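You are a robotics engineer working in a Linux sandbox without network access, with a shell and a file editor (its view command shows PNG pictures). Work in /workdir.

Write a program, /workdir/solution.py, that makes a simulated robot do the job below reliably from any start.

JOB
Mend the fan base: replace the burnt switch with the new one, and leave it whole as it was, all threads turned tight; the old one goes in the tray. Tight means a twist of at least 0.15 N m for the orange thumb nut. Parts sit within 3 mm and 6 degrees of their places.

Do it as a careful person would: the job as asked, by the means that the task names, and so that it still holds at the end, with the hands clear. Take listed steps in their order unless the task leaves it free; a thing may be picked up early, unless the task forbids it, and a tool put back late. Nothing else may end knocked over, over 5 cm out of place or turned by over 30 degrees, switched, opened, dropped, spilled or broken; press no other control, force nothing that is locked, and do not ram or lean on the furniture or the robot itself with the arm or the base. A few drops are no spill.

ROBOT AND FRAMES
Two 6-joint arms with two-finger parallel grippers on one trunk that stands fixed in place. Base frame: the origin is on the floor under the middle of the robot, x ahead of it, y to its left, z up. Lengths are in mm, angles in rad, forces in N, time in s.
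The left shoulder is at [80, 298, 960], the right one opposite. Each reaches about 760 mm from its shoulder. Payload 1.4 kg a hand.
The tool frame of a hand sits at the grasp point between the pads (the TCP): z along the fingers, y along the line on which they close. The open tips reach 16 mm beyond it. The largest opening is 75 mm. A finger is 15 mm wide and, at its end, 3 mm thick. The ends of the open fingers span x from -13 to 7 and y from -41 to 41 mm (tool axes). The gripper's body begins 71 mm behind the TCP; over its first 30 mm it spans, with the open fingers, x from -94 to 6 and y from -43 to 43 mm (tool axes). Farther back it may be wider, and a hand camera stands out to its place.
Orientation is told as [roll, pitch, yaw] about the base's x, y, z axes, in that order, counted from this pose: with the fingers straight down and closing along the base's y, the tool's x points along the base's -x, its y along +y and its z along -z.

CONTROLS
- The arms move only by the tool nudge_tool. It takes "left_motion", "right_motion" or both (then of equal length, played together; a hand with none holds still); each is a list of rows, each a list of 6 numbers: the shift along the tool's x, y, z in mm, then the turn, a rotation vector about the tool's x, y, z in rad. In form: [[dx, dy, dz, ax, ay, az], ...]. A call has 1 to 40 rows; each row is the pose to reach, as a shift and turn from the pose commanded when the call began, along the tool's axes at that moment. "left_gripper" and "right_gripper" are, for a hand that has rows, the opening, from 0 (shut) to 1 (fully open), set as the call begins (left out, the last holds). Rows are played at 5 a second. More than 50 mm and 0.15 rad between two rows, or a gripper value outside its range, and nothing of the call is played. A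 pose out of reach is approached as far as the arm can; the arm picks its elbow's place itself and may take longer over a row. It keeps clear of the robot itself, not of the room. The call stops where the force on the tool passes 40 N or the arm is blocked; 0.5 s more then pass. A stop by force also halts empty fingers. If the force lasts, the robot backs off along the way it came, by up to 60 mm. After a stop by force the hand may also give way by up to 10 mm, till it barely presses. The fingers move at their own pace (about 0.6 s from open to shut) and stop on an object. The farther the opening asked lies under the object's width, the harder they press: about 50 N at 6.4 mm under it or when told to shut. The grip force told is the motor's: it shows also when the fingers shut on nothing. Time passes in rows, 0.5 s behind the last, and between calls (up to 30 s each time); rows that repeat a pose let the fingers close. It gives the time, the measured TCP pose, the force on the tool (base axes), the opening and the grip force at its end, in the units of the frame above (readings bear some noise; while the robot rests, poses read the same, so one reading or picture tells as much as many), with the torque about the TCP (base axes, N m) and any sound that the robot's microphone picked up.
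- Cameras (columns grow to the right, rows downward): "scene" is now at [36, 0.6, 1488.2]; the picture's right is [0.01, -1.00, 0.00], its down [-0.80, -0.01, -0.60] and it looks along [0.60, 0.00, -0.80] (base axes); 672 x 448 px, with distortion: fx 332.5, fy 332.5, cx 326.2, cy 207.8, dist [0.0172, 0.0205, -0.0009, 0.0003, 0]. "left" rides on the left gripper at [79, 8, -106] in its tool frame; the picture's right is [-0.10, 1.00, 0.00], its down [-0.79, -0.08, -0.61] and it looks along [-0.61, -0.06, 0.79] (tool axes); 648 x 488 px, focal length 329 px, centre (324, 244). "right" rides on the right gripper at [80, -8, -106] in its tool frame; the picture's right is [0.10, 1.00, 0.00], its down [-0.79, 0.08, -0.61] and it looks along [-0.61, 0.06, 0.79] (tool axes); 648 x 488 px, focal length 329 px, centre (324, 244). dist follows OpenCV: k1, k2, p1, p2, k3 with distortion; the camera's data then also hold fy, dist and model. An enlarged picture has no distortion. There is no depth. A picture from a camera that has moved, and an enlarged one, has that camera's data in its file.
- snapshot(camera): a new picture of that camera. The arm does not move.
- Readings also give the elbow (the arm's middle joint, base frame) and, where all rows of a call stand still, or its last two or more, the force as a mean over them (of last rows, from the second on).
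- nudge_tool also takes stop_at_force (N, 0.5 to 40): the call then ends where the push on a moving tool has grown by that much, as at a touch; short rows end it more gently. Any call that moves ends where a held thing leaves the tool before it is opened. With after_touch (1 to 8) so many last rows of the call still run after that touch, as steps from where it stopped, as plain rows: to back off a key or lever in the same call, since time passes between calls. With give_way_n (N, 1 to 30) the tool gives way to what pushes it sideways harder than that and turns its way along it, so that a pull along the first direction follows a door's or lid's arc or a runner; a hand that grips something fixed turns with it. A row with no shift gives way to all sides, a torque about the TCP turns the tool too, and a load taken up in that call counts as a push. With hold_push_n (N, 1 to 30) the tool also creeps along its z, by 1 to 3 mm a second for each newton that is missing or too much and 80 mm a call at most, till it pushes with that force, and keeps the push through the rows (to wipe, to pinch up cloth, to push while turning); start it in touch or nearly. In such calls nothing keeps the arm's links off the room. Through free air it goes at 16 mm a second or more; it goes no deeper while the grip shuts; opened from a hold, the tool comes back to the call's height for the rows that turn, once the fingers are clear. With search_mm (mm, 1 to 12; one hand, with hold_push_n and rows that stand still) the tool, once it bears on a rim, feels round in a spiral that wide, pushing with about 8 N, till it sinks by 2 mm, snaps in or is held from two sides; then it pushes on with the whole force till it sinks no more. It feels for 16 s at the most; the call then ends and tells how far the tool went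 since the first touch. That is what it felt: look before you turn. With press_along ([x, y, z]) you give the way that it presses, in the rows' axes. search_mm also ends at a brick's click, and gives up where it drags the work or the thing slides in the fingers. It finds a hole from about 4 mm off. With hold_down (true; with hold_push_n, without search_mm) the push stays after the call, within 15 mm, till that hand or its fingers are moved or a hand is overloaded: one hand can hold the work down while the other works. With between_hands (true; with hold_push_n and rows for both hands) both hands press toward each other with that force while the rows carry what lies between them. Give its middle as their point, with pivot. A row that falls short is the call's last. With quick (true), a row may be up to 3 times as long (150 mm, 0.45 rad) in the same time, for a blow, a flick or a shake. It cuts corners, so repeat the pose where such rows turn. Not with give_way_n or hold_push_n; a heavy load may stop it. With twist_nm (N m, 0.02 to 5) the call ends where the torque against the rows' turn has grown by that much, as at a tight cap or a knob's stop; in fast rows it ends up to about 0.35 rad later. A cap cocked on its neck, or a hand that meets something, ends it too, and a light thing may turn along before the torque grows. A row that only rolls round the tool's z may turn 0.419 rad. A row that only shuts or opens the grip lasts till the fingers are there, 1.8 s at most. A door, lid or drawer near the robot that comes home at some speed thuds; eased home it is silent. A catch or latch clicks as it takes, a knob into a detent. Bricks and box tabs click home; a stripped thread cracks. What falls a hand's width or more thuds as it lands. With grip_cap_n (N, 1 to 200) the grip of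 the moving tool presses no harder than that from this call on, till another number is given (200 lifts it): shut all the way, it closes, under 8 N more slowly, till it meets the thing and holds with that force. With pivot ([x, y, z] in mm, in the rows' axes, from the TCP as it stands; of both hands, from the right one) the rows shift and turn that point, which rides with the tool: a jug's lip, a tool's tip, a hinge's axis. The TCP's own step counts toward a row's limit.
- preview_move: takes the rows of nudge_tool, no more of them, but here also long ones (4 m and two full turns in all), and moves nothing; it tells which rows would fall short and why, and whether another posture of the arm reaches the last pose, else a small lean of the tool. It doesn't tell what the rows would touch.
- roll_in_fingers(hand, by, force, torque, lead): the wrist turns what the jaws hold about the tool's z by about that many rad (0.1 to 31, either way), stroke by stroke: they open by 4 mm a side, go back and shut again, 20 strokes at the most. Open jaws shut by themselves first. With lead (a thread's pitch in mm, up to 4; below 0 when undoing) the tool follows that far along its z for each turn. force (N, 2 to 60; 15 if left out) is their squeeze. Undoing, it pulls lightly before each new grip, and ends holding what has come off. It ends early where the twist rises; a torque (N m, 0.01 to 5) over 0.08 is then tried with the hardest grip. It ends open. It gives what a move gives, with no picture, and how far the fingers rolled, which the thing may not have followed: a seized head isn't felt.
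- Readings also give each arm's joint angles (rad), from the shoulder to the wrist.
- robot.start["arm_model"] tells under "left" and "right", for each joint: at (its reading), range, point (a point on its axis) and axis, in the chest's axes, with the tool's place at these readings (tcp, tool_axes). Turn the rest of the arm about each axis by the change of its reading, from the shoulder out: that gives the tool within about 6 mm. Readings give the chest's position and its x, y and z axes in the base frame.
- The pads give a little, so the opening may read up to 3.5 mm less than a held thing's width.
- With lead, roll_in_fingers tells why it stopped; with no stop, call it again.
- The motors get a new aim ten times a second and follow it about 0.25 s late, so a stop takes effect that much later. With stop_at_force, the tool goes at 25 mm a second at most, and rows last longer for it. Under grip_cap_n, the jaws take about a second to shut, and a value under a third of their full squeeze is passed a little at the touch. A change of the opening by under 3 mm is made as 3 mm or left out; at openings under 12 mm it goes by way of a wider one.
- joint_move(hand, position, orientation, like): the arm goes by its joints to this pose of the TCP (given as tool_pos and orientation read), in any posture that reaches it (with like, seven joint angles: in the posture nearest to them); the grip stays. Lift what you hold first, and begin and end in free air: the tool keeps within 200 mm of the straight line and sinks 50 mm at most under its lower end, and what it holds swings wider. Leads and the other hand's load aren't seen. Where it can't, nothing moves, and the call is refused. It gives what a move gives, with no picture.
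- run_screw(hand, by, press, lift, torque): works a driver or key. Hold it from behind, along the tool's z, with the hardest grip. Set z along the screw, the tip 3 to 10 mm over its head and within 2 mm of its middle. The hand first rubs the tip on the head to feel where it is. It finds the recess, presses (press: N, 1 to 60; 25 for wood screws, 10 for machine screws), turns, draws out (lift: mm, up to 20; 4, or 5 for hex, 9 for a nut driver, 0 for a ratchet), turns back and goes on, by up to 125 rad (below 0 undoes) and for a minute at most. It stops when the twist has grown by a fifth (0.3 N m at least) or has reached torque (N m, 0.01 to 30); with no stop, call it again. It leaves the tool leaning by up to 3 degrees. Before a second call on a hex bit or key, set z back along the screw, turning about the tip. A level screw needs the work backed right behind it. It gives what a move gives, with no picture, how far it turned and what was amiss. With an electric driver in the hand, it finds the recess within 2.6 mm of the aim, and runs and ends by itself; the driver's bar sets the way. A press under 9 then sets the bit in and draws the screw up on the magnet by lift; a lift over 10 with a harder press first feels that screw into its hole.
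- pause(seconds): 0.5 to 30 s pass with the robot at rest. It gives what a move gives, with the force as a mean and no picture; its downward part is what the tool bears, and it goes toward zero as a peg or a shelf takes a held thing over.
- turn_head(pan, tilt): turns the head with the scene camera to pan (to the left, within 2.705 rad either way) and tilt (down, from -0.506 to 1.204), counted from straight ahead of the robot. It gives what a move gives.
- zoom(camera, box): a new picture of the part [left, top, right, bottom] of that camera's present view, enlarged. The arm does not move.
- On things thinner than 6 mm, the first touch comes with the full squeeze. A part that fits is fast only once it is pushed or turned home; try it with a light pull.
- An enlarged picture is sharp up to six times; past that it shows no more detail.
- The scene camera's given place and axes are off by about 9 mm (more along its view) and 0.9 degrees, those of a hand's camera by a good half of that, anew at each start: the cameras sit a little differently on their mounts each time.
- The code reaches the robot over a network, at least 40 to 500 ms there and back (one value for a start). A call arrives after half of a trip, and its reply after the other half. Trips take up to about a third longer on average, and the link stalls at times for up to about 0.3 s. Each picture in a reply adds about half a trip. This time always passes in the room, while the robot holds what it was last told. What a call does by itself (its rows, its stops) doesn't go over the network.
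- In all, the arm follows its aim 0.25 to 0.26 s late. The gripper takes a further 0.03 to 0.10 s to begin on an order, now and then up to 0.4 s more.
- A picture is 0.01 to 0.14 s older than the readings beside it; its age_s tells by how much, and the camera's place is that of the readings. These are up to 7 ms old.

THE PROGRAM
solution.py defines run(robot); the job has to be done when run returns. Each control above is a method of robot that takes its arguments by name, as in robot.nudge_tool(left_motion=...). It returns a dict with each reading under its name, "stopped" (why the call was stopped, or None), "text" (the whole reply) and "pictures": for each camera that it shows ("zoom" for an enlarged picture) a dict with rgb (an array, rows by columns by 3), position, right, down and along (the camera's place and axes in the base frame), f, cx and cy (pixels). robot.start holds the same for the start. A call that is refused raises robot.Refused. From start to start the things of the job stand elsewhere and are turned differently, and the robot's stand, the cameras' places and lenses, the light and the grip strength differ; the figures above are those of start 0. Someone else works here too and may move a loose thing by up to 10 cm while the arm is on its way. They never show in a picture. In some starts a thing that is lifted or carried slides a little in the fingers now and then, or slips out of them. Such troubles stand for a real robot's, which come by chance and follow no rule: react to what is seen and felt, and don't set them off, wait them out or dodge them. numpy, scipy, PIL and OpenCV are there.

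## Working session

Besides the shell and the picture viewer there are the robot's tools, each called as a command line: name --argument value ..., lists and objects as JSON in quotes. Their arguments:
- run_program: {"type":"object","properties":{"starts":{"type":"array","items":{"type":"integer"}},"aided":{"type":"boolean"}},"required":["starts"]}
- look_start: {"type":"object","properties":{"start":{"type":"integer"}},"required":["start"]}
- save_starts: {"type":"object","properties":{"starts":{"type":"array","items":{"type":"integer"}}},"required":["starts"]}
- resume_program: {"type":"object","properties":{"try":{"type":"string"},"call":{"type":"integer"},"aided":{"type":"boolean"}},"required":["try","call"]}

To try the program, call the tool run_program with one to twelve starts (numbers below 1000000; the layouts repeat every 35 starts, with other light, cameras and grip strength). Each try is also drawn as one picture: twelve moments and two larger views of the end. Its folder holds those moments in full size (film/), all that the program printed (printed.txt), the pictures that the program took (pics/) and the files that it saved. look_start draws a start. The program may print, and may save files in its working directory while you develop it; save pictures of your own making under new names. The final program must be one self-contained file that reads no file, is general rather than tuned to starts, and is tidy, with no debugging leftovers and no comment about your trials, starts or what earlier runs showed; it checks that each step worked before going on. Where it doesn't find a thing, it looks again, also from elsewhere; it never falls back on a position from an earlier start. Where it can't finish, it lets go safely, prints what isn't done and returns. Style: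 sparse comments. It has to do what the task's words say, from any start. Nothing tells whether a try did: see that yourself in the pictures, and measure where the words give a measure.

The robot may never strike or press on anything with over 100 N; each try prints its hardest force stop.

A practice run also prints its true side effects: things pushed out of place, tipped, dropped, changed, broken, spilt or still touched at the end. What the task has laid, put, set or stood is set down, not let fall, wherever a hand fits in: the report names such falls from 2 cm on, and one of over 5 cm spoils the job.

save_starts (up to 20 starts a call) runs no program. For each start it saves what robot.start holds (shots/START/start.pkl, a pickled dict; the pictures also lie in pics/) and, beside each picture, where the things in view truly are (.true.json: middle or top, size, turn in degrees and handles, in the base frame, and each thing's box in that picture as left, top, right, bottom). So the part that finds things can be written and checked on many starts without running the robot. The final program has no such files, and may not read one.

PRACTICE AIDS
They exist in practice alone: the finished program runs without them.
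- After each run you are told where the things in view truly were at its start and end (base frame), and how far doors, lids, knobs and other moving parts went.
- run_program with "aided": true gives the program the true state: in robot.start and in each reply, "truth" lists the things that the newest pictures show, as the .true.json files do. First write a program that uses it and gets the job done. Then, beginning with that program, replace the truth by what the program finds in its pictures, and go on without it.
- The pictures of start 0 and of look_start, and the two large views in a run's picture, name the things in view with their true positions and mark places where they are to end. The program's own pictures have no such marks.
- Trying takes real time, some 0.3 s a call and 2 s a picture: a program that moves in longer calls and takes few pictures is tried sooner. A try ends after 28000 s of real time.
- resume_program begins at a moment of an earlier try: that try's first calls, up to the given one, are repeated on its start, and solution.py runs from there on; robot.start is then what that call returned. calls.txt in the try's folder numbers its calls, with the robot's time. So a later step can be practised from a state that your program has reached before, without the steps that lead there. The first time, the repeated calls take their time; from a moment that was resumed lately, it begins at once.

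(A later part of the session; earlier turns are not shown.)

```bash
cd /workdir && cat src/c_vis.py src/d_body.py
```

```text
# ---------------------------------------------------------------- pictures

LAYERS = {'grey': lambda r, g, b: (r + g + b) / 3, 'dark': lambda r, g, b: -np.maximum(np.maximum(r, g), b),
          'pale': lambda r, g, b: np.minimum(r, b), 'orange': lambda r, g, b: r - b, 'blue': lambda r, g, b: b - r,
          'red': lambda r, g, b: r - g}


def ratio(a, b):
    return (a - b) / (a + b + 8)


TINTS = {'blue': lambda r, g, b, white: (ratio(b, r) - 0.16) / 0.07,
         'red': lambda r, g, b, white: (ratio(r, g) - ratio(g, b) - 0.16) / 0.08,
         'orange': lambda r, g, b, white: np.minimum(ratio(g, b) - 0.28, ratio(r, g) - 0.06) / 0.05,
         'dark': lambda r, g, b, white: (0.5 - np.maximum(r, b) / white) / 0.15}


class View:
    """A picture. told is the camera's place as the robot gives it, cam the best estimate of it."""

    def __init__(self, pic, earlier=None):
        self.rgb = np.ascontiguousarray(pic['rgb'])
        self.f, self.c = float(pic['f']), np.array([pic['cx'], pic['cy']], float) - 0.5
        if pic.get('dist') is not None:
            lens = np.array([[self.f, 0, self.c[0]], [0, pic.get('fy', self.f), self.c[1]], [0, 0, 1]])
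            flat = lens.copy()
            flat[1, 1] = self.f
            maps = cv2.initUndistortRectifyMap(lens, np.array(pic['dist'], float), None, flat, self.rgb.shape[1::-1], cv2.CV_32FC1)
            self.rgb = cv2.remap(self.rgb, *maps, cv2.INTER_LINEAR, borderMode=cv2.BORDER_REPLICATE)
        self.h, self.w = self.rgb.shape[:2]
        self.channels = cv2.GaussianBlur(self.rgb.astype(np.float32), (0, 0), 0.7).transpose(2, 0, 1)
        self.white = max(np.percentile(self.channels.max(0), 85), 0.8 * earlier.white if earlier else 1)
        axes = np.c_[pic['right'], pic['down'], pic['along']]
        self.told = pose(Rotation.from_matrix(axes).as_matrix(), pic['position'])
        self.cam = self.told
        self.hand = []
        self.cache = {}

    def project(self, Pc):
        Pc = np.asarray(Pc, float)
        return Pc[..., :2] / np.maximum(Pc[..., 2:], 1.) * self.f + self.c

    def pixel(self, P):
        return self.project(apply(inv(self.cam), P))

    def rays(self, uv):
        uv = (np.asarray(uv, float) - self.c) / self.f
        return np.concatenate([uv, np.ones(uv.shape[:-1] + (1,))], -1)

    def on_plane(self, uv, z):
        d = self.rays(uv) @ self.cam[:3, :3].T
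        return self.cam[:3, 3] + d * ((z - self.cam[2, 3]) / np.minimum(d[..., 2:], -1e-3))

    def inside(self, uv, margin=2):
        return (uv > margin).all(-1) & (uv < np.array([self.w, self.h]) - 1 - margin).all(-1)

    def shows(self, Pc, blockers=()):
        """Which points, given in the camera's frame, are in plain sight."""
        seen = self.inside(self.project(Pc)) & (Pc[:, 2] > 10)
        for s in self.hand:
            seen &= ~s.hides(np.zeros(3), Pc, 0.5)
        for s in blockers:
            seen &= ~s.hides(np.zeros(3), Pc, -0.3)
        return seen

    def box(self, P, margin):
        """The part of the picture to enlarge so that it shows these points, with a margin in mm."""
        Pc = apply(inv(self.cam), P)
        uv, size = self.project(Pc), np.array([self.w, self.h])
        share = (np.ptp(uv, axis=0) + 2 * margin * self.f / max(Pc[:, 2].min(), 50)) / size
        half = size * np.clip(share.max(), 1 / 6, 1) / 2
        middle = np.clip((uv.min(0) + uv.max(0)) / 2, half, size - half)
        return [int(round(x)) for x in np.r_[middle - half, middle + half]]

    def layer(self, name):
        if name not in self.cache:
            self.cache[name] = LAYERS[name](*self.channels)
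        return self.cache[name]

    def tint(self, name):
        """From -1 to 1, how surely each pixel has this colour."""
        if (name,) not in self.cache:
            self.cache[name, ] = np.clip(TINTS[name](*self.channels, self.white), -1, 1).astype(np.float32)
        return self.cache[name, ]

    def mask(self, solids, grow=0):
        """The pixels that solids in the room cover."""
        mask = np.zeros((self.h, self.w), np.uint8)
        for s in placed(solids, inv(self.cam)):
            if s.corners[:, 2].min() > 1:
                cv2.fillConvexPoly(mask, cv2.convexHull(self.project(s.corners).round().astype(np.int32)), 1)
            else:
                coarse = np.moveaxis(np.mgrid[0:self.h:4, 0:self.w:4][::-1], 0, 2) + 1.5
                mask |= cv2.resize(np.isfinite(s.entry(np.zeros(3), self.rays(coarse))).astype(np.uint8), (self.w, self.h))
        return cv2.dilate(mask, np.ones((2 * grow + 1,) * 2, np.uint8)) > 0

    def slopes(self, name, blur):
        if (name, blur) not in self.cache:
            im = cv2.GaussianBlur(self.layer(name), (0, 0), blur)
            g = np.dstack([cv2.Sobel(im, cv2.CV_32F, 1, 0), cv2.Sobel(im, cv2.CV_32F, 0, 1)]) * (blur / 8)
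            self.cache[name, blur] = g / (np.linalg.norm(g, axis=2, keepdims=True) + 4)
        return self.cache[name, blur]

    def sample(self, name, uv):
        uv = np.asarray(uv, np.float32)
        flat = uv.reshape(-1, uv.shape[-2], 2)
        return cv2.remap(self.layer(name), flat[..., 0], flat[..., 1], cv2.INTER_LINEAR,
                         borderMode=cv2.BORDER_REPLICATE).reshape(uv.shape[:-1])


class Edges:
    """Points along a thing's edges: place, direction, the side on which the layer is higher, and that layer."""

    def __init__(self):
        self.P, self.D, self.B, self.layer = np.zeros((0, 3)), np.zeros((0, 3)), np.zeros((0, 3)), np.zeros(0, 'U6')

    def add(self, P, D, B, layer):
        self.P = np.r_[self.P, P]
        self.D = np.r_[self.D, np.broadcast_to(D, P.shape)]
        self.B = np.r_[self.B, np.broadcast_to(B, P.shape)]
        self.layer = np.r_[self.layer, np.broadcast_to(layer, len(P))]
        return self

    def line(self, a, b, high=(0, 0, 0), layer='grey', n=8):
        a, b = np.array(a, float), np.array(b, float)
        t = (np.arange(n)[:, None] + 0.75) / (n + 0.5)
        return self.add(a + (b - a) * t, unit(b - a), np.array(high, float), layer)

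    def loop(self, corners, inward, layer='grey', step=4.):
        """A level outline; inward is 1 if the inside is higher, -1 if lower, 0 if it may be either."""
        for a, b in zip(corners, np.roll(corners, -1, 0)):
            self.line(a, b, inward * np.cross(UP, unit(b - a)), layer, max(2, int(np.linalg.norm(b - a) / step + 0.3)))
        return self

    def ring(self, middle, r, inward, layer='grey', n=24):
        a = np.arange(n) * 2 * np.pi / n
        out = np.c_[np.cos(a), np.sin(a), 0 * a]
        return self.add(middle + r * out, np.cross(UP, out), -inward * out, layer)

    def join(self, other, T=np.eye(4)):
        return self.add(apply(T, other.P), other.D @ T[:3, :3].T, other.B @ T[:3, :3].T, other.layer)

    def only(self, keep):
        return Edges().add(self.P[keep], self.D[keep], self.B[keep], self.layer[keep])

    def thinned(self, most):
        return self.only(np.arange(len(self.P)) % (1 + len(self.P) // most) == 0)

    def seen(self, view, T, blockers=()):
        """The part in plain sight, with the thing at T and the blockers in the camera's frame."""
        return self.only(view.shows(apply(T, self.P), blockers))


def edge_normals(view, e, T):
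    Pc = apply(T, e.P)
    t = view.project(Pc + e.D @ T[:3, :3].T * 0.1) - view.project(Pc)
    return np.c_[-t[:, 1], t[:, 0]] / np.maximum(np.linalg.norm(t, axis=1, keepdims=True), 1e-9)


def edge_motion(view, e, T, n):
    """How far each point moves across its edge in the picture for each part of a twist."""
    Pc = apply(T, e.P)
    G = np.c_[n, -(n * Pc[:, :2]).sum(1) / Pc[:, 2]] * (view.f / Pc[:, 2:]) @ T[:3, :3]
    return np.c_[G, np.cross(e.P, G)]


def match_edges(view, e, T, reach):
    """For each point: the best step in the picture within reach, the edge's normal and a weight."""
    Pc, n = apply(T, e.P), edge_normals(view, e, T)
    uv, t = view.project(Pc), n[:, ::-1] * [1, -1]
    sign = np.sign(((view.project(Pc + e.B @ T[:3, :3].T * 0.1) - uv) * n).sum(1))[:, None]
    s = span(np.ceil(reach) + 1, 0.5)
    grid = uv[:, None, None] + span(1.5, 1.5)[:, None, None] * t[:, None, None] + s[:, None] * n[:, None, None]
    profile = np.zeros((len(uv), len(s)))
    for name in set(e.layer):
        profile[e.layer == name] = view.sample(name, grid[e.layer == name]).mean(1)
    g, s = profile[:, 2:] - profile[:, :-2], s[1:-1]
    g = np.where(sign == 0, np.abs(g), g * sign) * view.inside(uv)[:, None]
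    peak = np.zeros_like(g)
    peak[:, 1:-1] = g[:, 1:-1] * ((g[:, 1:-1] >= g[:, :-2]) & (g[:, 1:-1] > g[:, 2:]) & (g[:, 1:-1] > 2))
    i, j = np.arange(len(g)), np.argmax(np.sqrt(np.abs(peak)) * np.exp(-0.5 * (s / reach) ** 2), 1)
    top, j = peak[i, j], np.clip(j, 1, len(s) - 2)
    a, b, c = g[i, j - 1], g[i, j], g[i, j + 1]
    off = s[j] + np.clip(0.25 * (a - c) / np.minimum(a - 2 * b + c, -1e-6), -0.5, 0.5)
    return uv + n * off[:, None], n, top / (top + 8.)


class Fit:
    """Moves a model (T takes it to the camera's frame) onto the picture's edges.

    spread is the covariance of the twist from the pose that was expected."""

    def __init__(self, view, e, T, reaches, spread, expected=None):
        expected = T if expected is None else expected
        stiff = np.linalg.inv(np.diag(np.square(spread)) if np.ndim(spread) == 1 else spread)
        self.T, self.share, self.count, self.info = T, 0., 0, np.zeros((6, 6))
        if len(e.P) < 6:
            return
        for reach in reaches:
            q, n, w = match_edges(view, e, T, reach)
            scale = max(0.5, reach / 3)
            for _ in range(3):
                r = ((view.project(apply(T, e.P)) - q) * n).sum(1)
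                J = edge_motion(view, e, T, n)
                weight = w / (1 + (r / scale) ** 2) ** 2 / (4 * scale ** 2)
                self.info = J.T @ (J * weight[:, None])
                T = T @ twist(np.linalg.solve(self.info + stiff, -J.T @ (weight * r) - stiff @ untwist(inv(expected) @ T)))
        self.good = (np.abs(r) < max(0.8, reaches[-1] / 3)) & (w > 0)
        self.T, self.share, self.count = T, self.good.mean(), int(self.good.sum())


def score_poses(view, e, Ts, blur=1.5):
    """How well the model's edges agree with the picture at each of many poses, from 0 to 1."""
    if len(e.P) == 0:
        return np.zeros(len(Ts))
    scores = []
    P, D, B = (x.astype(np.float32) for x in (e.P, e.D, e.B))
    for chunk in np.array_split(np.asarray(Ts, np.float32), 1 + len(Ts) * max(len(P), 16) // 300000):
        Rt = chunk[:, :3, :3].transpose(0, 2, 1)
        Pc, Dc, Bc = P @ Rt + chunk[:, None, :3, 3], D @ Rt, B @ Rt
        xy = Pc[..., :2] / np.maximum(Pc[..., 2:], 1)
        t = Dc[..., :2] - xy * Dc[..., 2:]
        n = t[..., ::-1] * np.float32([-1, 1]) / (np.linalg.norm(t, axis=2, keepdims=True) + 1e-9)
        sign = np.sign((n * (Bc[..., :2] - xy * Bc[..., 2:])).sum(2))
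        uv = (xy * view.f + view.c).astype(np.float32)
        total = 0
        for name in set(e.layer):
            k = e.layer == name
            s = (cv2.remap(view.slopes(name, blur), uv[:, k, 0], uv[:, k, 1], cv2.INTER_LINEAR) * n[:, k]).sum(2)
            total = total + (np.where(sign[:, k] == 0, s, np.maximum(s * sign[:, k], 0)) ** 2).sum(1)
        scores.append(total / len(P))
    return np.concatenate(scores)


def best_pose(view, e, Ts, blur=1.5):
    return Ts[score_poses(view, e.thinned(120), Ts, blur).argmax()]


def finger_edges(width):
    e = Edges()
    for side in (1, -1):
        flip, out = np.array([1, side, 1]), np.array([0, side, 0])
        for a, b, sign, n in [((5.9, 3.45, 11.9), (5.85, 6.88, -7.1), 1, 10), ((6.23, 8.51, -14.1), (6.21, 19.86, -41.1), 1, 14),
                              ((6.57, 0.03, 16), (-4.64, -0.06, 16), -1, 5), ((-4.64, -0.06, 16), (-17.05, 0, 2.9), -1, 8),
                              ((-17.05, 0, 2.9), (-31.94, 0.94, -14.1), -1, 12)]:
            e.line(a * flip + out * width / 2, b * flip + out * width / 2, sign * out, n=n)
        e.line((6.57, side * (width / 2 + 0.3), 14.9), (6.57, side * (width / 2 + 2.2), 14.9), UP, n=3)
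    return e


def find_mount(view, hand, width):
    """Where a hand's camera truly sits in the tool frame, from the outline of the fingers."""
    e, told = finger_edges(width), inv(TOLD_MOUNT[hand])
    T = best_pose(view, e, grid_moves(span(14, 1), span(14, 1), span(24, 3)) @ told)
    fit = Fit(view, e, T, [4, 3, 2, 2], (8, 8, 8, .007, .007, .007), told)
    return inv(fit.T), fit.share


# ---------------------------------------------------------------- finding shapes in pictures

class Shape:
    """Convex pieces, each with its colour (None: its edges are not looked for), and marks on them.

    rim: the edges by which it is looked for on the table. rough: how far the true surface strays from the pieces."""

    def __init__(self, pieces, step, marks=None, rim=None, rough=0.1):
        self.pieces, self.marks, self.rim, self.rough = pieces, marks or Edges(), rim or marks, rough
        self.solids, self.colours = [s for s, _ in pieces], np.array([c or '' for _, c in pieces])
        self.corners = np.concatenate([s.corners for s in self.solids])
        self.middle = (self.corners.min(0) + self.corners.max(0)) / 2
        self.radius = np.linalg.norm(self.corners - self.middle, axis=1).max()
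        rows = []
        for k in np.flatnonzero(self.colours):
            hull = ConvexHull(self.solids[k].corners)
            normals = hull.equations[:, :3]
            for (i, j), other in np.ndenumerate(hull.neighbors):
                if other > i and normals[i] @ normals[other] < 0.999:
                    a, b = hull.points[np.sort(np.delete(hull.simplices[i], j))]
                    n = max(1, round(np.linalg.norm(b - a) / step))
                    rows += [np.r_[a + (b - a) * (m + 0.75) / (n + 0.5), unit(b - a), normals[i], normals[other], k] for m in range(n)]
        self.rows = np.reshape(rows, (-1, 13))

    def edges(self, eye):
        """The outlines, folds and marks that are seen from a point."""
        P, D, N1, N2, owner = np.split(self.rows, [3, 6, 9, 12], 1)
        sight = (eye - P) / np.linalg.norm(eye - P, axis=1, keepdims=True)
        a, b = (sight * N1).sum(1), (sight * N2).sum(1)
        rim = a * b < 0
        fold = (np.minimum(a, b) > 0.2) & ((N1 * N2).sum(1) < 0.6)
        P, D, out, colour, rim = (x[rim | fold] for x in (P, D, N1 + N2, self.colours[owner[:, 0].astype(int)], rim))
        plain = rim & (colour != 'grey')
        for s, c in self.pieces:
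            plain &= ~((colour == c) & np.isfinite(s.entry(eye, P + 0.7 * out - eye)))
        e = Edges().add(P, D, -out * plain[:, None], np.where(plain, colour, 'grey')).join(self.marks)
        return e.only(~np.any([s.hides(eye, e.P, -0.15) for s in self.solids], 0))

    def paint(self, T, rays):
        """The colour that each of the camera's rays meets, with the shape at T in the camera's frame."""
        depth = np.array([s.entry(inv(T)[:3, 3], rays @ T[:3, :3]) for s in self.solids])
        return np.where(np.isfinite(depth.min(0)), self.colours[depth.argmin(0)], '')


def track(view, shape, expected, spread, blockers=()):
    """Fits a shape that is expected at a pose, within the spread; all is in the camera's frame."""
    def edges(T):
        return shape.edges(inv(T)[:3, 3]).seen(view, T, placed(blockers, T @ inv(expected)))

    e = edges(expected)
    if len(e.P) < 12:
        return Fit(view, Edges(), expected, [], spread)
    root = np.linalg.cholesky(spread + 1e-10 * np.eye(6))
    J = edge_motion(view, e, expected, edge_normals(view, e, expected)) @ root
    sizes, modes = np.linalg.eigh(J.T @ J / len(J))
    sizes, modes = np.sqrt(np.maximum(sizes[2:], 1e-6)), root @ modes[:, 2:]
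    step = 1.5
    while np.prod(2 * np.floor(2.5 * sizes / step) + 1) > 5000:
        step *= 1.15
    grid = np.reshape(np.meshgrid(*[span(np.floor(2.5 * s / step), 1) * step / s for s in sizes]), (4, -1)).T
    tries = expected @ twists(grid @ modes.T)
    scores = score_poses(view, e.thinned(140), tries, round(max(1., 0.6 * step), 1)) * np.exp(-0.015 * (grid ** 2).sum(1))
    fine = max(np.clip(view.f / 600, 1, 1.6), 1.5 * shape.rough * view.f / apply(expected, shape.middle)[2])
    fits = []
    for _ in range(3):
        k = scores.argmax()
        rough = Fit(view, edges(tries[k]), tries[k], [2 * step + 3, 1.5 * step + 2, step + 2], 3 * spread, expected)
        fits.append(Fit(view, edges(rough.T), rough.T, np.array([4, 3, 2, 2]) * fine, 2 * spread, expected))
        scores[np.linalg.norm((grid - grid[k]) * sizes, axis=1) < 2.5 * step] = 0
        if fits[-1].share > 0.7:
            break
    return max(fits, key=lambda fit: fit.share * fit.count)


def window(view, shape, T, size, n):
    """A square grid of pixels round a shape, so many of its radii wide."""
    middle = apply(T, shape.middle)
    line = (np.arange(n) - (n - 1) / 2) * size * shape.radius * view.f / middle[2] / n
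    return (view.project(middle) + np.dstack(np.meshgrid(line, line))).astype(np.float32)


def tints_in(view, shape, uv, depth, blockers):
    """The picture's colours on a grid of pixels; 0 where something stands before that depth."""
    clear = view.shows(view.rays(uv).reshape(-1, 3) * depth, blockers).reshape(uv.shape[:2])
    blur = max(0.3, (uv[0, 1, 0] - uv[0, 0, 0]) / 2.5)
    return {c: cv2.remap(cv2.GaussianBlur(view.tint(c), (0, 0), blur), uv, None, cv2.INTER_LINEAR) * clear
            for c in set(shape.colours) & set(TINTS)}


def stencil(painted, colour):
    """Weights that favour the colour where it is painted and its absence just outside."""
    own = (painted == colour).astype(np.float32)
    around = cv2.dilate(own, np.ones((5, 5))) * (painted == '')
    return (own - 0.5 * around) * (0.5 if colour == 'dark' else 1)


def likeness(view, shape, T, blockers=()):
    """From -1 to 1, how well the picture's colours agree with the shape at T."""
    uv = window(view, shape, T, 2.4, 40)
    painted = shape.paint(T, view.rays(uv))
    tints = tints_in(view, shape, uv, apply(T, shape.middle)[2] - 0.5 * shape.radius, blockers)
    pairs = [(stencil(painted, c) * (t != 0), t) for c, t in tints.items()]
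    return sum((w * t).sum() for w, t in pairs) / (sum(np.abs(w).sum() for w, _ in pairs) + 10)


def likely_poses(view, shape, tries, blockers=(), count=4):
    """Slides each of the poses, which share a middle, over the picture's colours, and gives the best few."""
    middle = apply(tries[0], shape.middle)
    uv = window(view, shape, tries[0], 4.8, 56)
    tints = tints_in(view, shape, uv, middle[2] - shape.radius, blockers)
    rays = view.rays(uv[14:42, 14:42])
    found = []
    for T in tries:
        painted = shape.paint(T, rays)
        scores = sum(cv2.matchTemplate(t.astype(np.float32), stencil(painted, c).astype(np.float32), cv2.TM_CCORR) for c, t in tints.items())
        _, score, _, at = cv2.minMaxLoc(scores)
        found.append((score, shift(*(np.array(at) - 14) * 4.8 * shape.radius / 56) @ T))
    best = []
    for _, T in sorted(found, key=lambda pair: -pair[0]):
        if len(best) < count and all(gap(T, other)[1] > 0.4 for other in best):
            best.append(T)
    return best
```

```bash
cd /workdir && cat src/e_parts.py src/f_arm.py
```

```text
# ---------------------------------------------------------------- the things

STUDS = [(-56., 68.), (56., -68.)]
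HALF_TURN = pose(rz(np.pi))
SOCKET = pose(rz(-np.pi / 2), (0, -4, 39))
X_AXIS, Y_AXIS = np.eye(3)[:2]
PITCH, THREAD = 1., 6.


def housing_shape():
    outer, inner = outline(90, 100, 80, 20), outline(86.8, 96.8, 80, 18.4)
    solids = walls(outer, inner, 62) + [block(90, 100, 12, 24, cut=20), block(105, 135, 0, 12), block(23, 54, 24, 30.7),
                                        block(9, 12.5, 30, 39, (0, -4)), post(4.8, 30, 50, (0, 19))]
    marks = Edges().loop(outer, 1, 'pale').loop(inner, -1, 'pale').loop(outline(105, 135, 12), 1, 'orange', 8)
    marks.loop(outline(23, 54, 30.7), -1, 'pale', 6).loop(outline(9.05, 12.55, 39, at=(0, -4)), 1, step=2)
    for x in (1, -1):
        solids.append(block(22, 16, 12, 66, (0, 116 * x)))
        for y in (1, -1):
            solids += [post(5.8, 24, 76, (56 * x, 68 * y)), post(5.4, 24, 66 if x == y else 60, (33 * x, 46 * y))]
            marks.ring(np.array([56 * x, 68 * y, 76]), 6, 1, 'pale', 12)
    return Shape([(s, None) for s in solids] + [(prism(2.95, 76, 88.7, at, 0.6, 12), 'orange') for at in STUDS], 2, marks)


def switch_shape(body, top, button):
    """The origin is under the middle of the body, x along the button, with the plug below."""
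    along = pose(ry(np.pi / 2), (0, 0, 8))
    plug = Solid(np.r_[outline(8.2, 4.1, 0.5), outline(8.2, 4.1, -5.7), outline(7.1, 3, -7.1)])
    return Shape([(block(11, 8, 0, 16), body), (block(10.15, 8.2, 12.2, 16.3, (1.15, 0)), top), (plug, 'dark'),
                  (prism(4.55, 15.3, 23.2, bevel=0.8).at(along), button), (prism(2.1, 10, 16, n=8).at(along), top)], 1.5)


def cover_shape():
    marks = Edges()
    for x, y in STUDS:
        marks.ring(np.array([x, y, 0]), 4.5, 0, n=12)
    rim = Edges().loop(outline(85.5, 95.5, 0, 17.7), 1, 'dark', 6)
    return Shape([(block(85.5, 95.5, -4, 0, cut=17.7), 'dark'), (block(18.5, 56, -1, 41), 'dark')], 4, marks, rim)


def battery_shape():
    """The battery with its carrier, in which it sits so tight that they move as one."""
    pieces = [(block(12, 48.5, 0, 52), 'dark'), (block(8.1, 40, 51, 52.2), 'orange'),
              (block(42, 58, -3, 0), 'dark'), (block(15.3, 52, -1, 11), 'dark')]
    marks = Edges().ring(np.array([33, 46, 0]), 3.8, 0, n=12).ring(np.array([-33, -46, 0]), 3.8, 0, n=12)
    rim = Edges().loop(outline(42, 58, 0), 1, 'dark', 5).loop(outline(8.1, 40, 52.2), 1, 'orange')
    return Shape(pieces, 3.5, marks, rim)


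def tray_shape():
    rim = outline(60.3, 45.5, 28, 7)
    solids = walls(rim, outline(55, 40, 28, 6), 28) + [block(56, 41, 0, 4, cut=6)]
    return Shape([(s, None) for s in solids], 4, Edges().loop(rim, 1, 'red'))


def leaflet_shape():
    a, b, c, d = [-96, 210, 2], [-96, -210, 2], [55, -210, 265], [55, 210, 265]
    marks = Edges().line(a, b, UP, n=24).line(b, c, Y_AXIS, n=16).line(c, d, -UP, n=24).line(d, a, -Y_AXIS, n=16)
    return Shape([(Solid([a, b, c, d, [97, 210, 0], [97, -210, 0]]), None)], 4, marks)


class Thing:
    """Something in the room; pose is where it was last seen or put."""

    def __init__(self, name, shape, at=None):
        self.name, self.shape, self.pose = name, shape, at

    @property
    def solids(self):
        return [] if self.pose is None else placed(self.shape.solids, self.pose)

    @property
    def middle(self):
        return apply(self.pose, self.shape.middle)


class Part(Thing):
    """A thing that is carried.

    downs: the directions that may point down when it lies. holds: for each way of gripping it, the point between
    the pads, the line on which they close, the width there and how far ahead of the TCP that point lies.
    twins: how many turns about its z look alike. lift: how far it goes straight up from its seat.
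    mouth: how high it stands when it just misses its seat. push: the force that seats it."""

    def __init__(self, name, shape, colour, downs, holds, squeeze, lift, mouth, push, twins=1, step=10 * DEG):
        super().__init__(name, shape)
        self.colour, self.twins, self.step = colour, twins, step
        self.squeeze, self.lift, self.mouth, self.push = squeeze, lift, mouth, push
        self.holds, self.small = holds, shape.radius < 30
        self.skin = np.concatenate([s.skin(6 if self.small else 16) for s in shape.solids])
        self.home = self.arm = self.in_hand = self.width = None
        self.reserved = []
        self.seated, self.lost, self.doubt, self.turns = True, False, 4., 0.
        self.rests, self.slack = zip(*[self.resting(unit(down)) for down in downs])
        self.ring = round(2 * np.pi / step)
        grips, widths = [], []
        for point, axis, width, ahead in holds:
            for y in (axis, -axis):
                for angle in np.arange(self.ring) * step:
                    z = rot(y * angle) @ (X_AXIS if y[2] else -UP)
                    R = np.c_[np.cross(y, z), y, z]
                    grips.append(pose(R, point - R @ [1, 0, ahead]))
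                    widths.append(width)
        self.grips, self.widths = np.array(grips), np.array(widths)
        self.usable = np.array([clearance(apply(G, hand_skin('left', self.opening(w))), shape.solids, 5) > 1
                                for G, w in zip(grips, widths)])

    def opening(self, width):
        return min(75., width + (14 if self.small else 22))

    def resting(self, down):
        """Its pose when it lies on the face nearest to down, and how far off that it may be let go."""
        hull = Solid(self.shape.corners)
        normal = hull.planes[(hull.planes[:, :3] @ down).argmax(), :3]
        R = swing(normal, -UP)
        centre = max(self.shape.solids, key=lambda s: np.ptp(s.corners, axis=0).prod()).middle
        P = (self.shape.corners - centre) @ R.T
        height = -P[:, 2].min()
        foot = ConvexHull(P[P[:, 2] < 0.4 - height, :2])
        return pose(R, height * UP - R @ centre), 0.55 * np.arctan2(-foot.equations[:, 2].max(), height)

    def slack_at(self, T):
        return self.slack[np.argmax([rest[2, :3] @ T[2, :3] for rest in self.rests])]

    def grip_centre(self, axis):
        return np.array(max(self.holds, key=lambda hold: abs(hold[1] @ axis))[0], float)

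    def matches(self, view, fit, blockers=()):
        """Whether a fit shows this part."""
        if fit.count < 20 or fit.share < 0.3:
            return False
        like = likeness(view, self.shape, fit.T, blockers)
        trace('matches', self, fit, like)  # DEV
        if self.colour == 'dark':
            return like + fit.share > 0.6 or (fit.share > 0.55 and fit.count > 60)
        return like + fit.share > 0.75

    def nearest_twin(self, T, like):
        return min((T @ pose(rz(2 * np.pi * k / self.twins)) for k in range(self.twins)), key=lambda W: gap(W, like)[1])


def make_switch(name, shape, colour):
    holds = [((0, 0, 9.5), Y_AXIS, 16, 12.5), ((6.1, 0, 8), X_AXIS, 34, 12.5), ((0, 0, 4.6), UP, 23.3, 12.5)]
    return Part(name, shape, colour, [-UP, Y_AXIS, -Y_AXIS, UP, -X_AXIS], holds, 40, 45, 7.1, 33, step=5 * DEG)


def make_nut(name):
    holds = [((0, 0, 7.5), rz(a) @ X_AXIS, 25.5, 13.5) for a in (0, 60 * DEG, 120 * DEG)] + [((0, 0, 7.5), UP, 15, 8.)]
    shape, side = Shape([(prism(12.55, 0.5, 13.8, n=24), 'orange')], 2, rough=0.3), rz(97.5 * DEG) @ X_AXIS
    return Part(name, shape, 'orange', [-UP, UP, side], holds, 25, 30, 8.7, 4, 12, 5 * DEG)


def make_cover():
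    return Part('cover', cover_shape(), 'dark', [-UP], [((0, 0, 25), X_AXIS, 37, 0.)], 40, 55, 12.7, 8, 2)


def make_battery():
    return Part('battery', battery_shape(), 'dark', [-UP], [((0, 0, 32), X_AXIS, 24, 2.)], 40, 40, 6, 8, 2)


# ---------------------------------------------------------------- one arm

STIFFNESS = 2.4
MOST_TRIM = np.array([12, 12, 12, .06, .06, .06])


def convincing(fit):
    return fit.count > 24 and fit.share > (0.4 if fit.count > 40 else 0.75)


class Arm:
    """Moves an arm by true poses. Its readings are off by joint angles and a shift, which pictures keep track of."""

    def __init__(self, robot, hand):
        self.robot, self.hand = robot, hand
        self.mount = TOLD_MOUNT[hand]
        self.error = np.zeros(9)
        self.doubt = np.diag(np.square([.02, .02, .02, .04, .04, .04, 8, 8, 11]))
        self.fixed_at = None
        self.trim = np.zeros(6)
        self.heard = ''
        self.resting = False
        self.frame, self.aim, self.shunned = None, None, []
        self.take(robot.start)
        self.cmd = self.reading

    def take(self, reply):
        h = self.hand
        self.reply = reply
        self.reading = pose(Rotation.from_euler('xyz', reply[h + '_orientation']).as_matrix() @ FINGERS_DOWN, reply[h + '_tool_pos'])
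        self.width = reply[h + '_width']
        self.force = np.array(reply.get(h + '_mean force', reply[h + '_wrist_force']), float)
        self.torque = np.array(reply[h + '_ft_torque'], float)
        self.heard += reply.get('heard') or ''

    def true_of(self, reading):
        return shift(*self.error[6:]) @ forward(self.hand, solve_arm(self.hand, reading) + self.error[:6])

    def joints_for(self, T, least_bend=0.):
        return solve_arm(self.hand, shift(*-self.error[6:]) @ T, least_bend) - self.error[:6]

    def pose_at(self, q):
        return shift(*self.error[6:]) @ forward(self.hand, q + self.error[:6])

    def reading_for(self, T):
        return forward(self.hand, self.joints_for(T))

    @property
    def pose(self):
        return self.true_of(self.reading)

    def spare(self, T):
        """The least travel that any joint has left at a pose; negative out of reach."""
        q = self.joints_for(T)
        return np.minimum(q - Q_LOW, Q_HIGH - q).min(-1)

    def rows(self, commands):
        return {self.hand + '_motion': [untwist(inv(self.cmd) @ P).tolist() for P in commands]}

    def resync(self):
        """After a stop, the commanded pose is not quite the one that is read: makes it so."""
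        h, reply, self.cmd = self.hand, self.reply, self.reading
        try:
            self.take(self.robot.joint_move(hand=h, position=reply[h + '_tool_pos'], orientation=reply[h + '_orientation'],
                                            like=reply[h + '_joint angles']))
        except self.robot.Refused as refusal:
            trace('refused', refusal)  # DEV
            pass

    def send(self, commands, grip=None, **options):
        """Plays the commands; gives True if a twist stop that was asked for ended them."""
        if grip is not None:
            options[self.hand + '_gripper'] = float(np.clip(grip / 75, 0, 1))
        self.resting = False
        for i in range(0, len(commands), 40):
            part = [eased(self.hand, P) for P in commands[i:i + 40]]
            reply = self.robot.nudge_tool(**self.rows(part), **options)
            self.take(reply)
            short = any(key.startswith(self.hand) and 'out of reach' in key for key in reply)
            self.cmd = part[-1]
            trace('send', self, len(part), grip, options)  # DEV
            if reply['stopped'] or short:
                self.resync()
                if 'twist_nm' in options and any(word in (reply['stopped'] or '') for word in ('twist', 'torque')):
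                    return True
                self.trim = np.zeros(6)
                raise Trouble(f"the {self.hand} arm: {reply['stopped'] or 'out of reach'}")
        return False

    def follow(self, poses, grip=None, wait=0, rest=0, step=25., turn=0.12, **options):
        """Goes through true poses on straight lines, after wait rows and before rest rows of standing still."""
        commands, last = [self.cmd] * wait, self.cmd
        for T in poses:
            R = self.reading_for(T)
            commands += between(last, pose(rot(self.trim[3:]) @ R[:3, :3], R[:3, 3] + self.trim[:3]), step, turn)
            last = commands[-1]
        return self.send(commands + [last] * rest, grip, **options)

    def shut(self, force):
        self.send([self.cmd] * 2, 0, grip_cap_n=force)

    def open(self, width):
        self.send([self.cmd] * 2, width)

    def miss(self, T):
        now = self.pose
        return np.r_[T[:3, 3] - now[:3, 3], rotvec(T[:3, :3] @ now[:3, :3].T)]

    def steer(self, T, gains):
        self.trim = np.clip(self.trim + np.multiply(gains, self.miss(T)), -MOST_TRIM, MOST_TRIM)

    def settle(self, T, near=0.7, top=9.):
        """Comes down to a pose in steps, so that the joints' friction acts one way, and steers by the readings."""
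        for limit in (2 * near, np.inf):
            for k, height in enumerate([*np.linspace(top, 0, max(4, int(top / 6))), 0, 0]):
                self.follow([raised(T, height)], rest=int(k == 0))
                miss = self.miss(T)
                off, askew = np.abs(miss[:3]).max(), np.linalg.norm(miss[3:]) > DEG
                if height == 0 and off < near and not askew:
                    return
                self.steer(raised(T, height), 0.7 * np.array([1, 1, k > 0 and (height > 0 or miss[2] < 0)] + [askew] * 3))
            if off < limit:
                return
            top = 9.

    def sink(self, T, depth, push, step=2.):
        """Goes down from T in steps until the upward force reaches push or something snaps; gives the pose then aimed at."""
        for down in np.arange(step, depth + step, step):
            height = self.pose[2, 3]
            self.follow([raised(T, -down)])
            if self.force[2] > push or 'snap' in self.heard:
                break
            if self.pose[2, 3] < height - step / 3:
                self.steer(T, [0.5, 0.5, 0, 0, 0, 0])
        return raised(T, -down)

    def pull(self, force):
        """Draws upward with no more than that force; gives whether the hand came up."""
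        command, height = self.cmd, self.pose[2, 3]
        for up in np.arange(5, 24 + force / 1.5, 3):
            self.send([raised(command, up)])
            if self.force[2] < -force:
                break
            if self.pose[2, 3] > height + 6 and self.force[2] > -8:
                return True
        self.send([command])
        return False

    def relax(self):
        """Gives way until hardly any force is left."""
        for _ in range(4):
            self.send([shift(*np.clip(self.force / STIFFNESS, -15, 15)) @ self.cmd])
            if np.linalg.norm(self.force) < 4.5:
                return

    def picture(self, box=None):
        if box is None:
            view = View(self.robot.snapshot(camera=self.hand)['pictures'][self.hand], self.frame)
        else:
            view = View(self.robot.zoom(camera=self.hand, box=box)['pictures']['zoom'], self.frame)
        self.reading = view.reading = view.told @ inv(TOLD_MOUNT[self.hand])
        view.cam = self.pose @ self.mount
        view.hand = placed(hand_solids(self.width), inv(self.mount))
        return view

    def close_up(self, P, margin):
        """An enlarged picture of some points in the room."""
        frame = copy.copy(self.frame)
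        frame.cam = self.pose @ self.mount
        return self.picture(frame.box(P, margin))

    def calibrate(self, view):
        self.frame = view
        for _ in range(3):
            mount, share = find_mount(view, self.hand, self.width)
            trace('mount', self, mount, share)  # DEV
            if share > 0.5:
                self.mount = mount
                return True
            view = self.picture()
        return False

    def sight(self, view, shape, place, blockers, loose=np.zeros((6, 6)), good=convincing):
        """Corrects the arm's error by a thing in the view, whose place is known but for the covariance loose.

        Gives where the thing then is, or None if it is not seen."""
        doubt = self.doubt.copy()
        if self.fixed_at is not None:
            d, a = gap(self.fixed_at, view.reading)
            doubt += np.diag(np.square([.003] * 6 + [0.7] * 3)) * (0.2 + min(d / 100 + a, 3.))
        tool = self.true_of(view.reading)
        q = solve_arm(self.hand, view.reading) + self.error[:6]
        J = -adjoint(inv(place) @ tool) @ np.c_[jacobian(self.hand, q), np.r_[tool[:3, :3].T, np.zeros((3, 3))]]
        own, back = J @ doubt @ J.T, inv(tool @ self.mount)
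        fit = track(view, shape, back @ place, own + loose, placed(blockers, back))
        trace('sight', self, view, fit, back @ place, shape)  # DEV
        if not good(fit):
            return None
        place = place @ twist(loose @ np.linalg.solve(own + loose, untwist(inv(back @ place) @ fit.T)))
        for _ in range(3):
            seen = self.true_of(view.reading) @ self.mount @ fit.T
            self.error += doubt @ J.T @ np.linalg.solve(own, untwist(inv(place) @ seen))
        noise = np.linalg.inv(fit.info + 1e-9 * np.eye(6)) + loose + 1e-3 * own
        self.doubt = np.linalg.inv(np.linalg.inv(doubt) + J.T @ np.linalg.solve(noise, J))
        self.fixed_at = view.reading
        view.cam = self.true_of(view.reading) @ self.mount
        return place
```

```bash
cd /workdir && cat src/g_room.py
```

```text
# ---------------------------------------------------------------- what is where

CELL = 2.
MAP_X, MAP_Y = np.arange(60, 860, CELL), np.arange(-820, 820, CELL)


def cells(P):
    """The map's cells under some points."""
    i, j = np.round((P[..., 0] - MAP_X[0]) / CELL).astype(int), np.round((P[..., 1] - MAP_Y[0]) / CELL).astype(int)
    return np.clip(i, 0, len(MAP_X) - 1), np.clip(j, 0, len(MAP_Y) - 1)


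def footprint(solids):
    mask = np.zeros((len(MAP_X), len(MAP_Y)), np.uint8)
    for s in solids:
        cv2.fillConvexPoly(mask, cv2.convexHull(np.column_stack(cells(s.corners)[::-1]).astype(np.int32)), 1)
    return mask > 0


def blobs(mask, least=4):
    """The middles and areas of a mask's patches, the largest first."""
    _, _, stats, middles = cv2.connectedComponentsWithStats(mask.astype(np.uint8))
    return sorted([(m, s[4]) for m, s in zip(middles[1:], stats[1:]) if s[4] >= least], key=lambda b: -b[1])


def patches(mask, least, thinnest=4):
    """The separate parts of a mask on the map that have at least that area."""
    labels, _ = ndimage.label(ndimage.binary_opening(mask, iterations=thinnest) if thinnest else mask)
    return [labels == k for k in np.flatnonzero(np.bincount(labels.ravel()) * CELL ** 2 >= least) if k]


def slab(P, height):
    """An upright solid over level points."""
    corners = cv2.approxPolyDP(cv2.convexHull(P[:, :2].astype(np.float32)), 2, True)[:, 0]
    return Solid([(x, y, P[0, 2] + z) for x, y in corners for z in (0, height)])


class Terrain:
    """The height of the table and of what stands on it."""

    def __init__(self, table, solids):
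        self.widened = {}
        self.heights = np.full((len(MAP_X), len(MAP_Y)), table, np.float32)
        for s in solids:
            i, j = np.nonzero(footprint([s]))
            roof = s.planes[s.planes[:, 2] > 0.1]
            z = (-(np.c_[MAP_X[i], MAP_Y[j]] @ roof[:, :2].T + roof[:, 3]) / roof[:, 2]).min(1)
            self.heights[i, j] = np.maximum(self.heights[i, j], np.minimum(z, s.corners[:, 2].max()))

    def above(self, P, margin):
        """How high points are over all that is within the margin sideways."""
        if margin not in self.widened:
            disc = cv2.getStructuringElement(cv2.MORPH_ELLIPSE, (2 * round(margin / CELL) + 1,) * 2)
            self.widened[margin] = cv2.dilate(self.heights, disc)
        return P[..., 2] - self.widened[margin][cells(P)]

    def gaps(self, poses, skin, margin):
        """The same for the lowest point of a skin, at each of many poses."""
        chunks = np.array_split(poses, 1 + len(poses) * len(skin) // 500000)
        return np.concatenate([self.above(skin @ T[:, :3, :3].transpose(0, 2, 1) + T[:, None, :3, 3], margin).min(1) for T in chunks])


class Room:
    """Keeps track of the things, by the head's camera and the hands'."""

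    def __init__(self, robot):
        self.robot = robot
        self.arms = [Arm(robot, hand) for hand in SIDE]
        self.head = np.eye(4)
        self.frame = None
        self.table = shoulder('left')[2]
        self.bare = self.top = np.zeros((len(MAP_X), len(MAP_Y)), bool)
        self.base, self.tray = Thing('fan base', housing_shape()), Thing('tray', tray_shape())
        self.leaflet = Thing('leaflet', leaflet_shape())
        self.clutter = []
        self.nuts = [make_nut('near thumb nut'), make_nut('far thumb nut')]
        self.cover, self.battery = make_cover(), make_battery()
        self.burnt = make_switch('burnt switch', switch_shape('dark', 'dark', 'dark'), 'dark')
        self.new = make_switch('new switch', switch_shape('blue', 'grey', 'red'), 'blue')
        self.new.seated, self.new.lost = False, True

    @property
    def parts(self):
        return self.nuts + [self.cover, self.battery, self.burnt, self.new]

    def standing(self, but=()):
        """The things whose places are known and that no hand holds."""
        loose = [p for p in self.parts if p.arm is None and not p.lost]
        return [t for t in [self.base, self.tray, self.leaflet] + self.clutter + loose if t not in but]

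    def solids(self, but=()):
        return [s for thing in self.standing(but) for s in thing.solids]

    def trunk(self):
        """The robot's fixed parts, which the room's frame misses by as much as it misses the arms."""
        errors = [arm.error[6:] for arm in self.arms if arm.fixed_at is not None]
        return placed(TRUNK, shift(*0.7 * np.mean(errors or [np.zeros(3)], 0)))

    def terrain(self, but=()):
        return Terrain(self.table, self.solids(but) + self.trunk())

    def blockers(self, thing=None):
        """What may hide a thing."""
        held = [s for p in self.parts if p.arm and p is not thing for s in placed(p.shape.solids, p.arm.pose @ p.in_hand)]
        return self.solids([thing]) + held

    def robot_solids(self):
        return TRUNK[:1] + TRUNK[2:] + [s for arm in self.arms for s in arm_solids(arm.hand, arm.pose)]

    def support(self, eye, ray, height, solids):
        """The first point on a ray that is no higher than height over the table or anything on it."""
        reach = min([s.entry(eye, ray[None], height)[0] for s in solids] + [(self.table + height - eye[2]) / min(ray[2], -1e-3)])
        return eye + reach * ray

    # ------------------------------------------------------------ the head's camera

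    def scene(self, around=None, margin=20):
        if around is None:
            view = self.frame = View(self.robot.snapshot(camera='scene')['pictures']['scene'])
        else:
            view = View(self.robot.zoom(camera='scene', box=self.frame.box(around, margin))['pictures']['zoom'], self.frame)
        view.cam = view.told @ self.head
        return view

    def face(self, point):
        eye = self.frame.cam[:3, 3]
        down = np.arctan2(eye[2] - point[2], np.hypot(*point[:2]) - np.hypot(*eye[:2]))
        self.robot.turn_head(pan=float(np.arctan2(point[1], point[0])), tilt=float(np.clip(down - 0.1, 0.5, 1.1)))
        return self.scene()

    def set_base(self, T):
        self.base.pose, self.table = T, T[2, 3]
        for nut, (x, y) in zip(self.nuts, STUDS):
            nut.home = T @ shift(x, y, 80)
        self.cover.home = T @ shift(z=80)
        self.battery.home = T @ shift(z=63)
        self.burnt.home = self.new.home = T @ SOCKET
        for part in self.parts:
            if part.seated:
                part.pose = part.home

    def base_in(self, view, sigmas):
        """The base's fit in a picture of the head's camera, which may be off by the sigmas."""
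        T, back = inv(view.cam) @ self.base.pose, inv(view.cam)
        spread = spread_about(inv(T), sigmas) + np.diag(np.square([2, 2, 2, 1e-3, 1e-3, sigmas[3]]))
        return track(view, self.base.shape, T, spread, placed(self.blockers(self.base) + self.robot_solids(), back))

    def spot_base(self, view):
        """Looks for the base by its two thumb nuts."""
        best = (60, None)
        orange = [uv for uv, _ in blobs(view.tint('orange') > 0, 12)[:6]]
        across = np.subtract(STUDS[1], STUDS[0])
        for first, second in itertools.permutations(orange, 2):
            eye = view.cam[:3, 3]
            a, b = view.on_plane([first, second], eye[2] - 1) - eye
            depth = np.linalg.norm(across) / np.linalg.norm(b - a)
            yaw = np.arctan2(*(b - a)[1::-1]) - np.arctan2(across[1], across[0])
            T = pose(rz(yaw), eye + depth * (a + b) / 2 - 88 * UP)
            if 400 < depth < 900 and T[:2, 0] @ T[:2, 3] > 0:
                self.set_base(T)
                fit = self.base_in(view, [3, 3, 12, .012, .012, .012])
                if fit.share > 0.45 and fit.count > best[0]:
                    best = (fit.count, levelled(view.cam @ fit.T))
        if best[1] is not None:
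            self.set_base(best[1])
        return best[1] is not None

    def find_base(self):
        for pan in (None, 0., 0.6, -0.6, 1.2, -1.2):
            if pan is not None:
                self.robot.turn_head(pan=pan, tilt=0.9)
            if not self.spot_base(self.scene()) or not self.spot_base(self.face(self.base.pose[:3, 3])):
                continue
            view = self.scene(apply(self.base.pose, self.base.shape.corners))
            fit = self.base_in(view, [4, 4, 8, .012, .012, .012])
            if fit.share > 0.45:
                view.cam = pose(swing((view.cam @ fit.T)[:3, 2], UP) @ view.cam[:3, :3], view.cam[:3, 3])
                self.head = inv(view.told) @ view.cam
                self.set_base(levelled(view.cam @ fit.T))
                return
        raise Trouble('the fan base is not to be seen')

    def obstacles(self, view, thing):
        """What may hide a thing from a view, in its camera's frame."""
        return placed(self.blockers(thing) + (self.trunk()[:1] if view.hand else self.robot_solids()), inv(view.cam))

    def search_table(self, view, thing, tries, blur):
        """Finds a thing that stands upright near one of the poses, by its rim."""
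        back, others = inv(view.cam), self.obstacles(view, thing)
        scores = score_poses(view, thing.shape.rim.thinned(60), back @ tries, blur)
        best, least = (0.5, None), 60 if view.hand else 20
        for _ in range(4):
            T = tries[scores.argmax()]
            fit = track(view, thing.shape, back @ T, np.diag(np.square([5, 5, 2.5, .01, .01, .04])), others)
            if fit.count > least and fit.share > best[0]:
                best = (fit.share, levelled(view.cam @ fit.T))
            scores[np.linalg.norm(tries[:, :2, 3] - T[:2, 3], axis=1) < 15] = 0
        trace('search', thing, *best, view)  # DEV
        if best[1] is not None:
            thing.pose = raised(best[1], tries[0, 2, 3] - best[1][2, 3])
        return best[1] is not None

    def find_moved(self, view, thing):
        """Finds a large thing on the table round the place where it was."""
        height = self.table - thing.shape.corners[:, 2].min()
        around = shift(*thing.pose[:2, 3], height) @ grid_moves(span(130, 5), span(130, 5), turns=np.arange(0, np.pi, 5 * DEG))
        room_left = ndimage.distance_transform_edt(self.top & ~footprint(self.base.solids)) * CELL
        tries = around[room_left[cells(around[:, :3, 3])] > 30]
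        return len(tries) > 0 and self.search_table(view, thing, tries, round(max(1.5, 2.5 * view.f / gap(view.cam, thing.pose)[0]), 1))

    def find_tray(self, view):
        for uv, _ in blobs(view.tint('red') > 0, 100)[:3]:
            at = view.on_plane(uv, self.table + 15) - 15 * UP
            tries = shift(*at) @ grid_moves(span(48, 4), span(48, 4), turns=np.arange(0, np.pi, 5 * DEG))
            if np.linalg.norm(at[:2]) < 900 and self.search_table(view, self.tray, tries, 1.5):
                return True
        return False

    def find_leaflet(self, view):
        tries = self.base.pose @ grid_moves(np.arange(180, 420, 7), span(240, 7), turns=span(0.45, 0.03))
        if not self.search_table(view, self.leaflet, tries, 1.5):
            self.leaflet.pose = None
            self.add_clutter(block(60, 350, 0, 265, (230, 0)).at(self.base.pose))

    def add_clutter(self, solid):
        self.clutter.append(Thing('obstacle', Shape([(solid, None)], 9), np.eye(4)))

    def map_table(self, view):
        """Marks where the bare table is seen, and takes other patches on it for low obstacles."""
        P = np.dstack(np.meshgrid(MAP_X, MAP_Y, [self.table], indexing='ij')).reshape(len(MAP_X), -1, 3)
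        uv = view.pixel(P).astype(np.float32)
        hidden = view.mask(self.solids([self.new]) + self.robot_solids(), 2).astype(np.uint8)
        seen = view.inside(uv) & (cv2.remap(hidden, uv, None, cv2.INTER_NEAREST) == 0)
        r, g, b = (cv2.remap(np.ascontiguousarray(c), uv, None, cv2.INTER_LINEAR) for c in view.channels)
        around = seen & (np.linalg.norm(P - self.base.pose[:3, 3], axis=2) < 260)
        warm, green, light = (x - np.median(x[around]) for x in (ratio(r, b), ratio(g, r), np.log(g + 5)))
        bare = seen & (np.abs(warm) < 0.07) & (np.abs(green) < 0.05) & (np.abs(light) < 0.65)
        bare = np.any([patch for patch in patches(bare, 800) if (around & patch).sum() > 200], 0)
        self.top = footprint([slab(P[bare], 1)])
        self.bare = ndimage.binary_fill_holes(bare)
        for hole in patches(self.bare & ~bare, 2200, 0):
            self.bare &= ~hole
        wood = seen & (warm > 0.14) & (light > -0.8) & (green < 0) & ndimage.binary_dilation(self.top, iterations=4)
        for patch in patches(wood, 400, 2):
            if patch.sum() * CELL ** 2 < 12000:
                self.add_clutter(slab(view.on_plane(view.pixel(P[patch]), self.table + 5) - 5 * UP, 11.5))
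        for patch in patches(seen & (green > 0.1) & ~self.top, 8000):
            self.add_clutter(slab(P[patch], 100))

    def survey(self):
        self.find_base()
        self.clutter = []
        view = self.scene()
        self.find_leaflet(view)
        if not self.find_tray(view):
            sides = (self.face(apply(self.base.pose, [0, y, 0])) for y in (-400, 400))
            if not any(self.find_tray(side) for side in sides):
                raise Trouble('the tray is not to be seen')
            view = self.face(self.base.middle)
        self.map_table(view)

    # ------------------------------------------------------------ loose parts

    def hints(self, view, part):
        """Points where a part may lie, by patches of its colour that nothing known accounts for."""
        others = self.solids([part])
        alike = [s for t in self.standing([part]) for s, c in zip(t.solids, t.shape.colours) if c == part.colour or t is self.leaflet]
        robot = self.robot_solids() if not view.hand else TRUNK[:1] + placed(view.hand, view.cam)
        mask = (view.tint(part.colour) > 0) & ~view.mask(alike + robot, 1 if part.colour != 'dark' else 3)
        uv = np.dstack(np.meshgrid(np.arange(view.w), np.arange(view.h)))
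        mask &= (self.top | footprint(others))[cells(view.on_plane(uv, self.table + 10))] | view.mask(self.base.solids)
        if part.colour == 'dark':
            mask = ndimage.binary_opening(mask, iterations=1 if part.small else 2)
        found = []
        for middle, area in blobs(mask)[:40]:
            at = self.support(view.cam[:3, 3], view.cam[:3, :3] @ view.rays(middle), 8 if part.small else 15, others)
            size = area * (apply(inv(view.cam), at)[2] / view.f / part.shape.radius) ** 2
            if 0.08 < size < 6:
                away = 0 if part.pose is None else np.linalg.norm((at - part.middle)[:2])
                found.append((abs(np.log(size / 1.3)) + away / 100, at))
        return [at for _, at in sorted(found, key=lambda pair: pair[0])]

    def unseen(self, view, part):
        """Points, apart from each other, where a part may lie hidden from the head's camera; the likeliest first."""
        P = np.dstack(np.meshgrid(MAP_X[::10], MAP_Y[::10], [0.], indexing='ij')).reshape(-1, 3)
        P[:, 2] = -self.terrain([part]).above(P, 0) + 10
        P = P[self.top[cells(P)] & (P[:, 2] < self.table + 50)]
        back = inv(view.cam)
        P = P[~view.shows(apply(back, P), placed(self.solids([part]) + self.robot_solids(), back))]
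        last = self.base.middle if part.pose is None else part.middle
        points = []
        for at in P[np.argsort(np.linalg.norm((P - last)[:, :2], axis=1))]:
            if len(points) < 12 and all(np.linalg.norm(at - other) > 90 for other in points):
                points.append(at)
        return points

    def recognise(self, view, part, at):
        """The pose of a part that lies about at a point, whichever way up; None if it is not there."""
        back = inv(view.cam)
        others = self.obstacles(view, part)
        tries = []
        for rest in part.rests:
            alike = part.twins if abs(rest[2, 2]) > 0.99 else 1
            for yaw in np.arange(0, 2 * np.pi / alike - 1e-3, (15 if part.small else 10) * DEG):
                R = rz(yaw) @ rest[:3, :3]
                tries.append(back @ pose(R, at - R @ part.shape.middle))
        ray = unit(apply(back, at))
        best = (0, None, 0, 0)
        for T in likely_poses(view, part.shape, tries, others):
            frame = inv(T) @ pose(swing(UP, ray), apply(T, part.shape.middle))
            spread = spread_about(frame, [1.5, 1.5, 5, .15, .15, .12] if part.small else [5, 5, 20, .12, .12, .08])
            fit = track(view, part.shape, T, spread, others)
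            like = likeness(view, part.shape, fit.T, others)
            score = like + 0.7 * fit.share
            sure = fit.count > 20 and fit.share > 0.3 if part.small else fit.count > 60 and fit.share > 0.5
            if sure and like > (0.25 if part.colour == 'dark' else 0.45) and score > best[0]:
                best = (score, view.cam @ fit.T, like, fit.share)
        trace('recognise', part, view, *best)  # DEV
        if best[1] is None or part.pose is None:
            return best[1]
        return part.nearest_twin(best[1], part.pose)

    def note_seat(self, part):
        """Notes whether a part is in its seat, or a nut on its stud, by where it was seen."""
        if part in self.nuts:
            off = part.middle - apply(part.home, part.shape.middle)
            part.seated = np.linalg.norm(off[:2]) < 4 and -4 < off[2] < 10 and abs(part.pose[2, 2]) > np.cos(10 * DEG)
            part.turns = np.clip(off[2] / PITCH, 0, THREAD)
        else:
            off = untwist(inv(part.home) @ part.nearest_twin(part.pose, part.home))
            # The housing's rim makes a seated cover look larger, and so nearer.
            high = 5 if part is self.cover else 2.5
            part.seated = np.linalg.norm(off[:2]) < 2.5 and abs(off[2]) < high and np.linalg.norm(off[3:]) < 4 * DEG
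        if part.seated:
            part.pose = part.home

    def out_of_the_way(self, part):
        taken = self.base.solids + [s for other in self.parts if other is not part for s in other.reserved]
        return not (footprint(part.solids) & footprint(taken)).any()

    def in_tray(self, part):
        """Whether a part lies in the tray."""
        return part.arm is None and not part.lost and (np.abs(apply(inv(self.tray.pose), part.middle)) < (52, 38, 26)).all()

    def lying(self, part, T, within=10 * DEG, slack=9.):
        """The pose at rest on the table that is close to T, if there is one."""
        middle = apply(T, part.shape.middle)
        for rest in part.rests:
            own = -rest[2, :3]
            if part.twins > 2 and abs(own[2]) < 0.5:
                own = -unit(T[2, :3] * [1, 1, 1e-6])
            down, height = T[:3, :3] @ own, apply(rest, part.shape.middle)[2]
            if -down[2] > np.cos(within) and abs(middle[2] - self.table - height) < slack:
                R = swing(down, -UP) @ T[:3, :3]
                return pose(R, np.r_[middle[:2], self.table + height] - R @ part.shape.middle)
        return None
```

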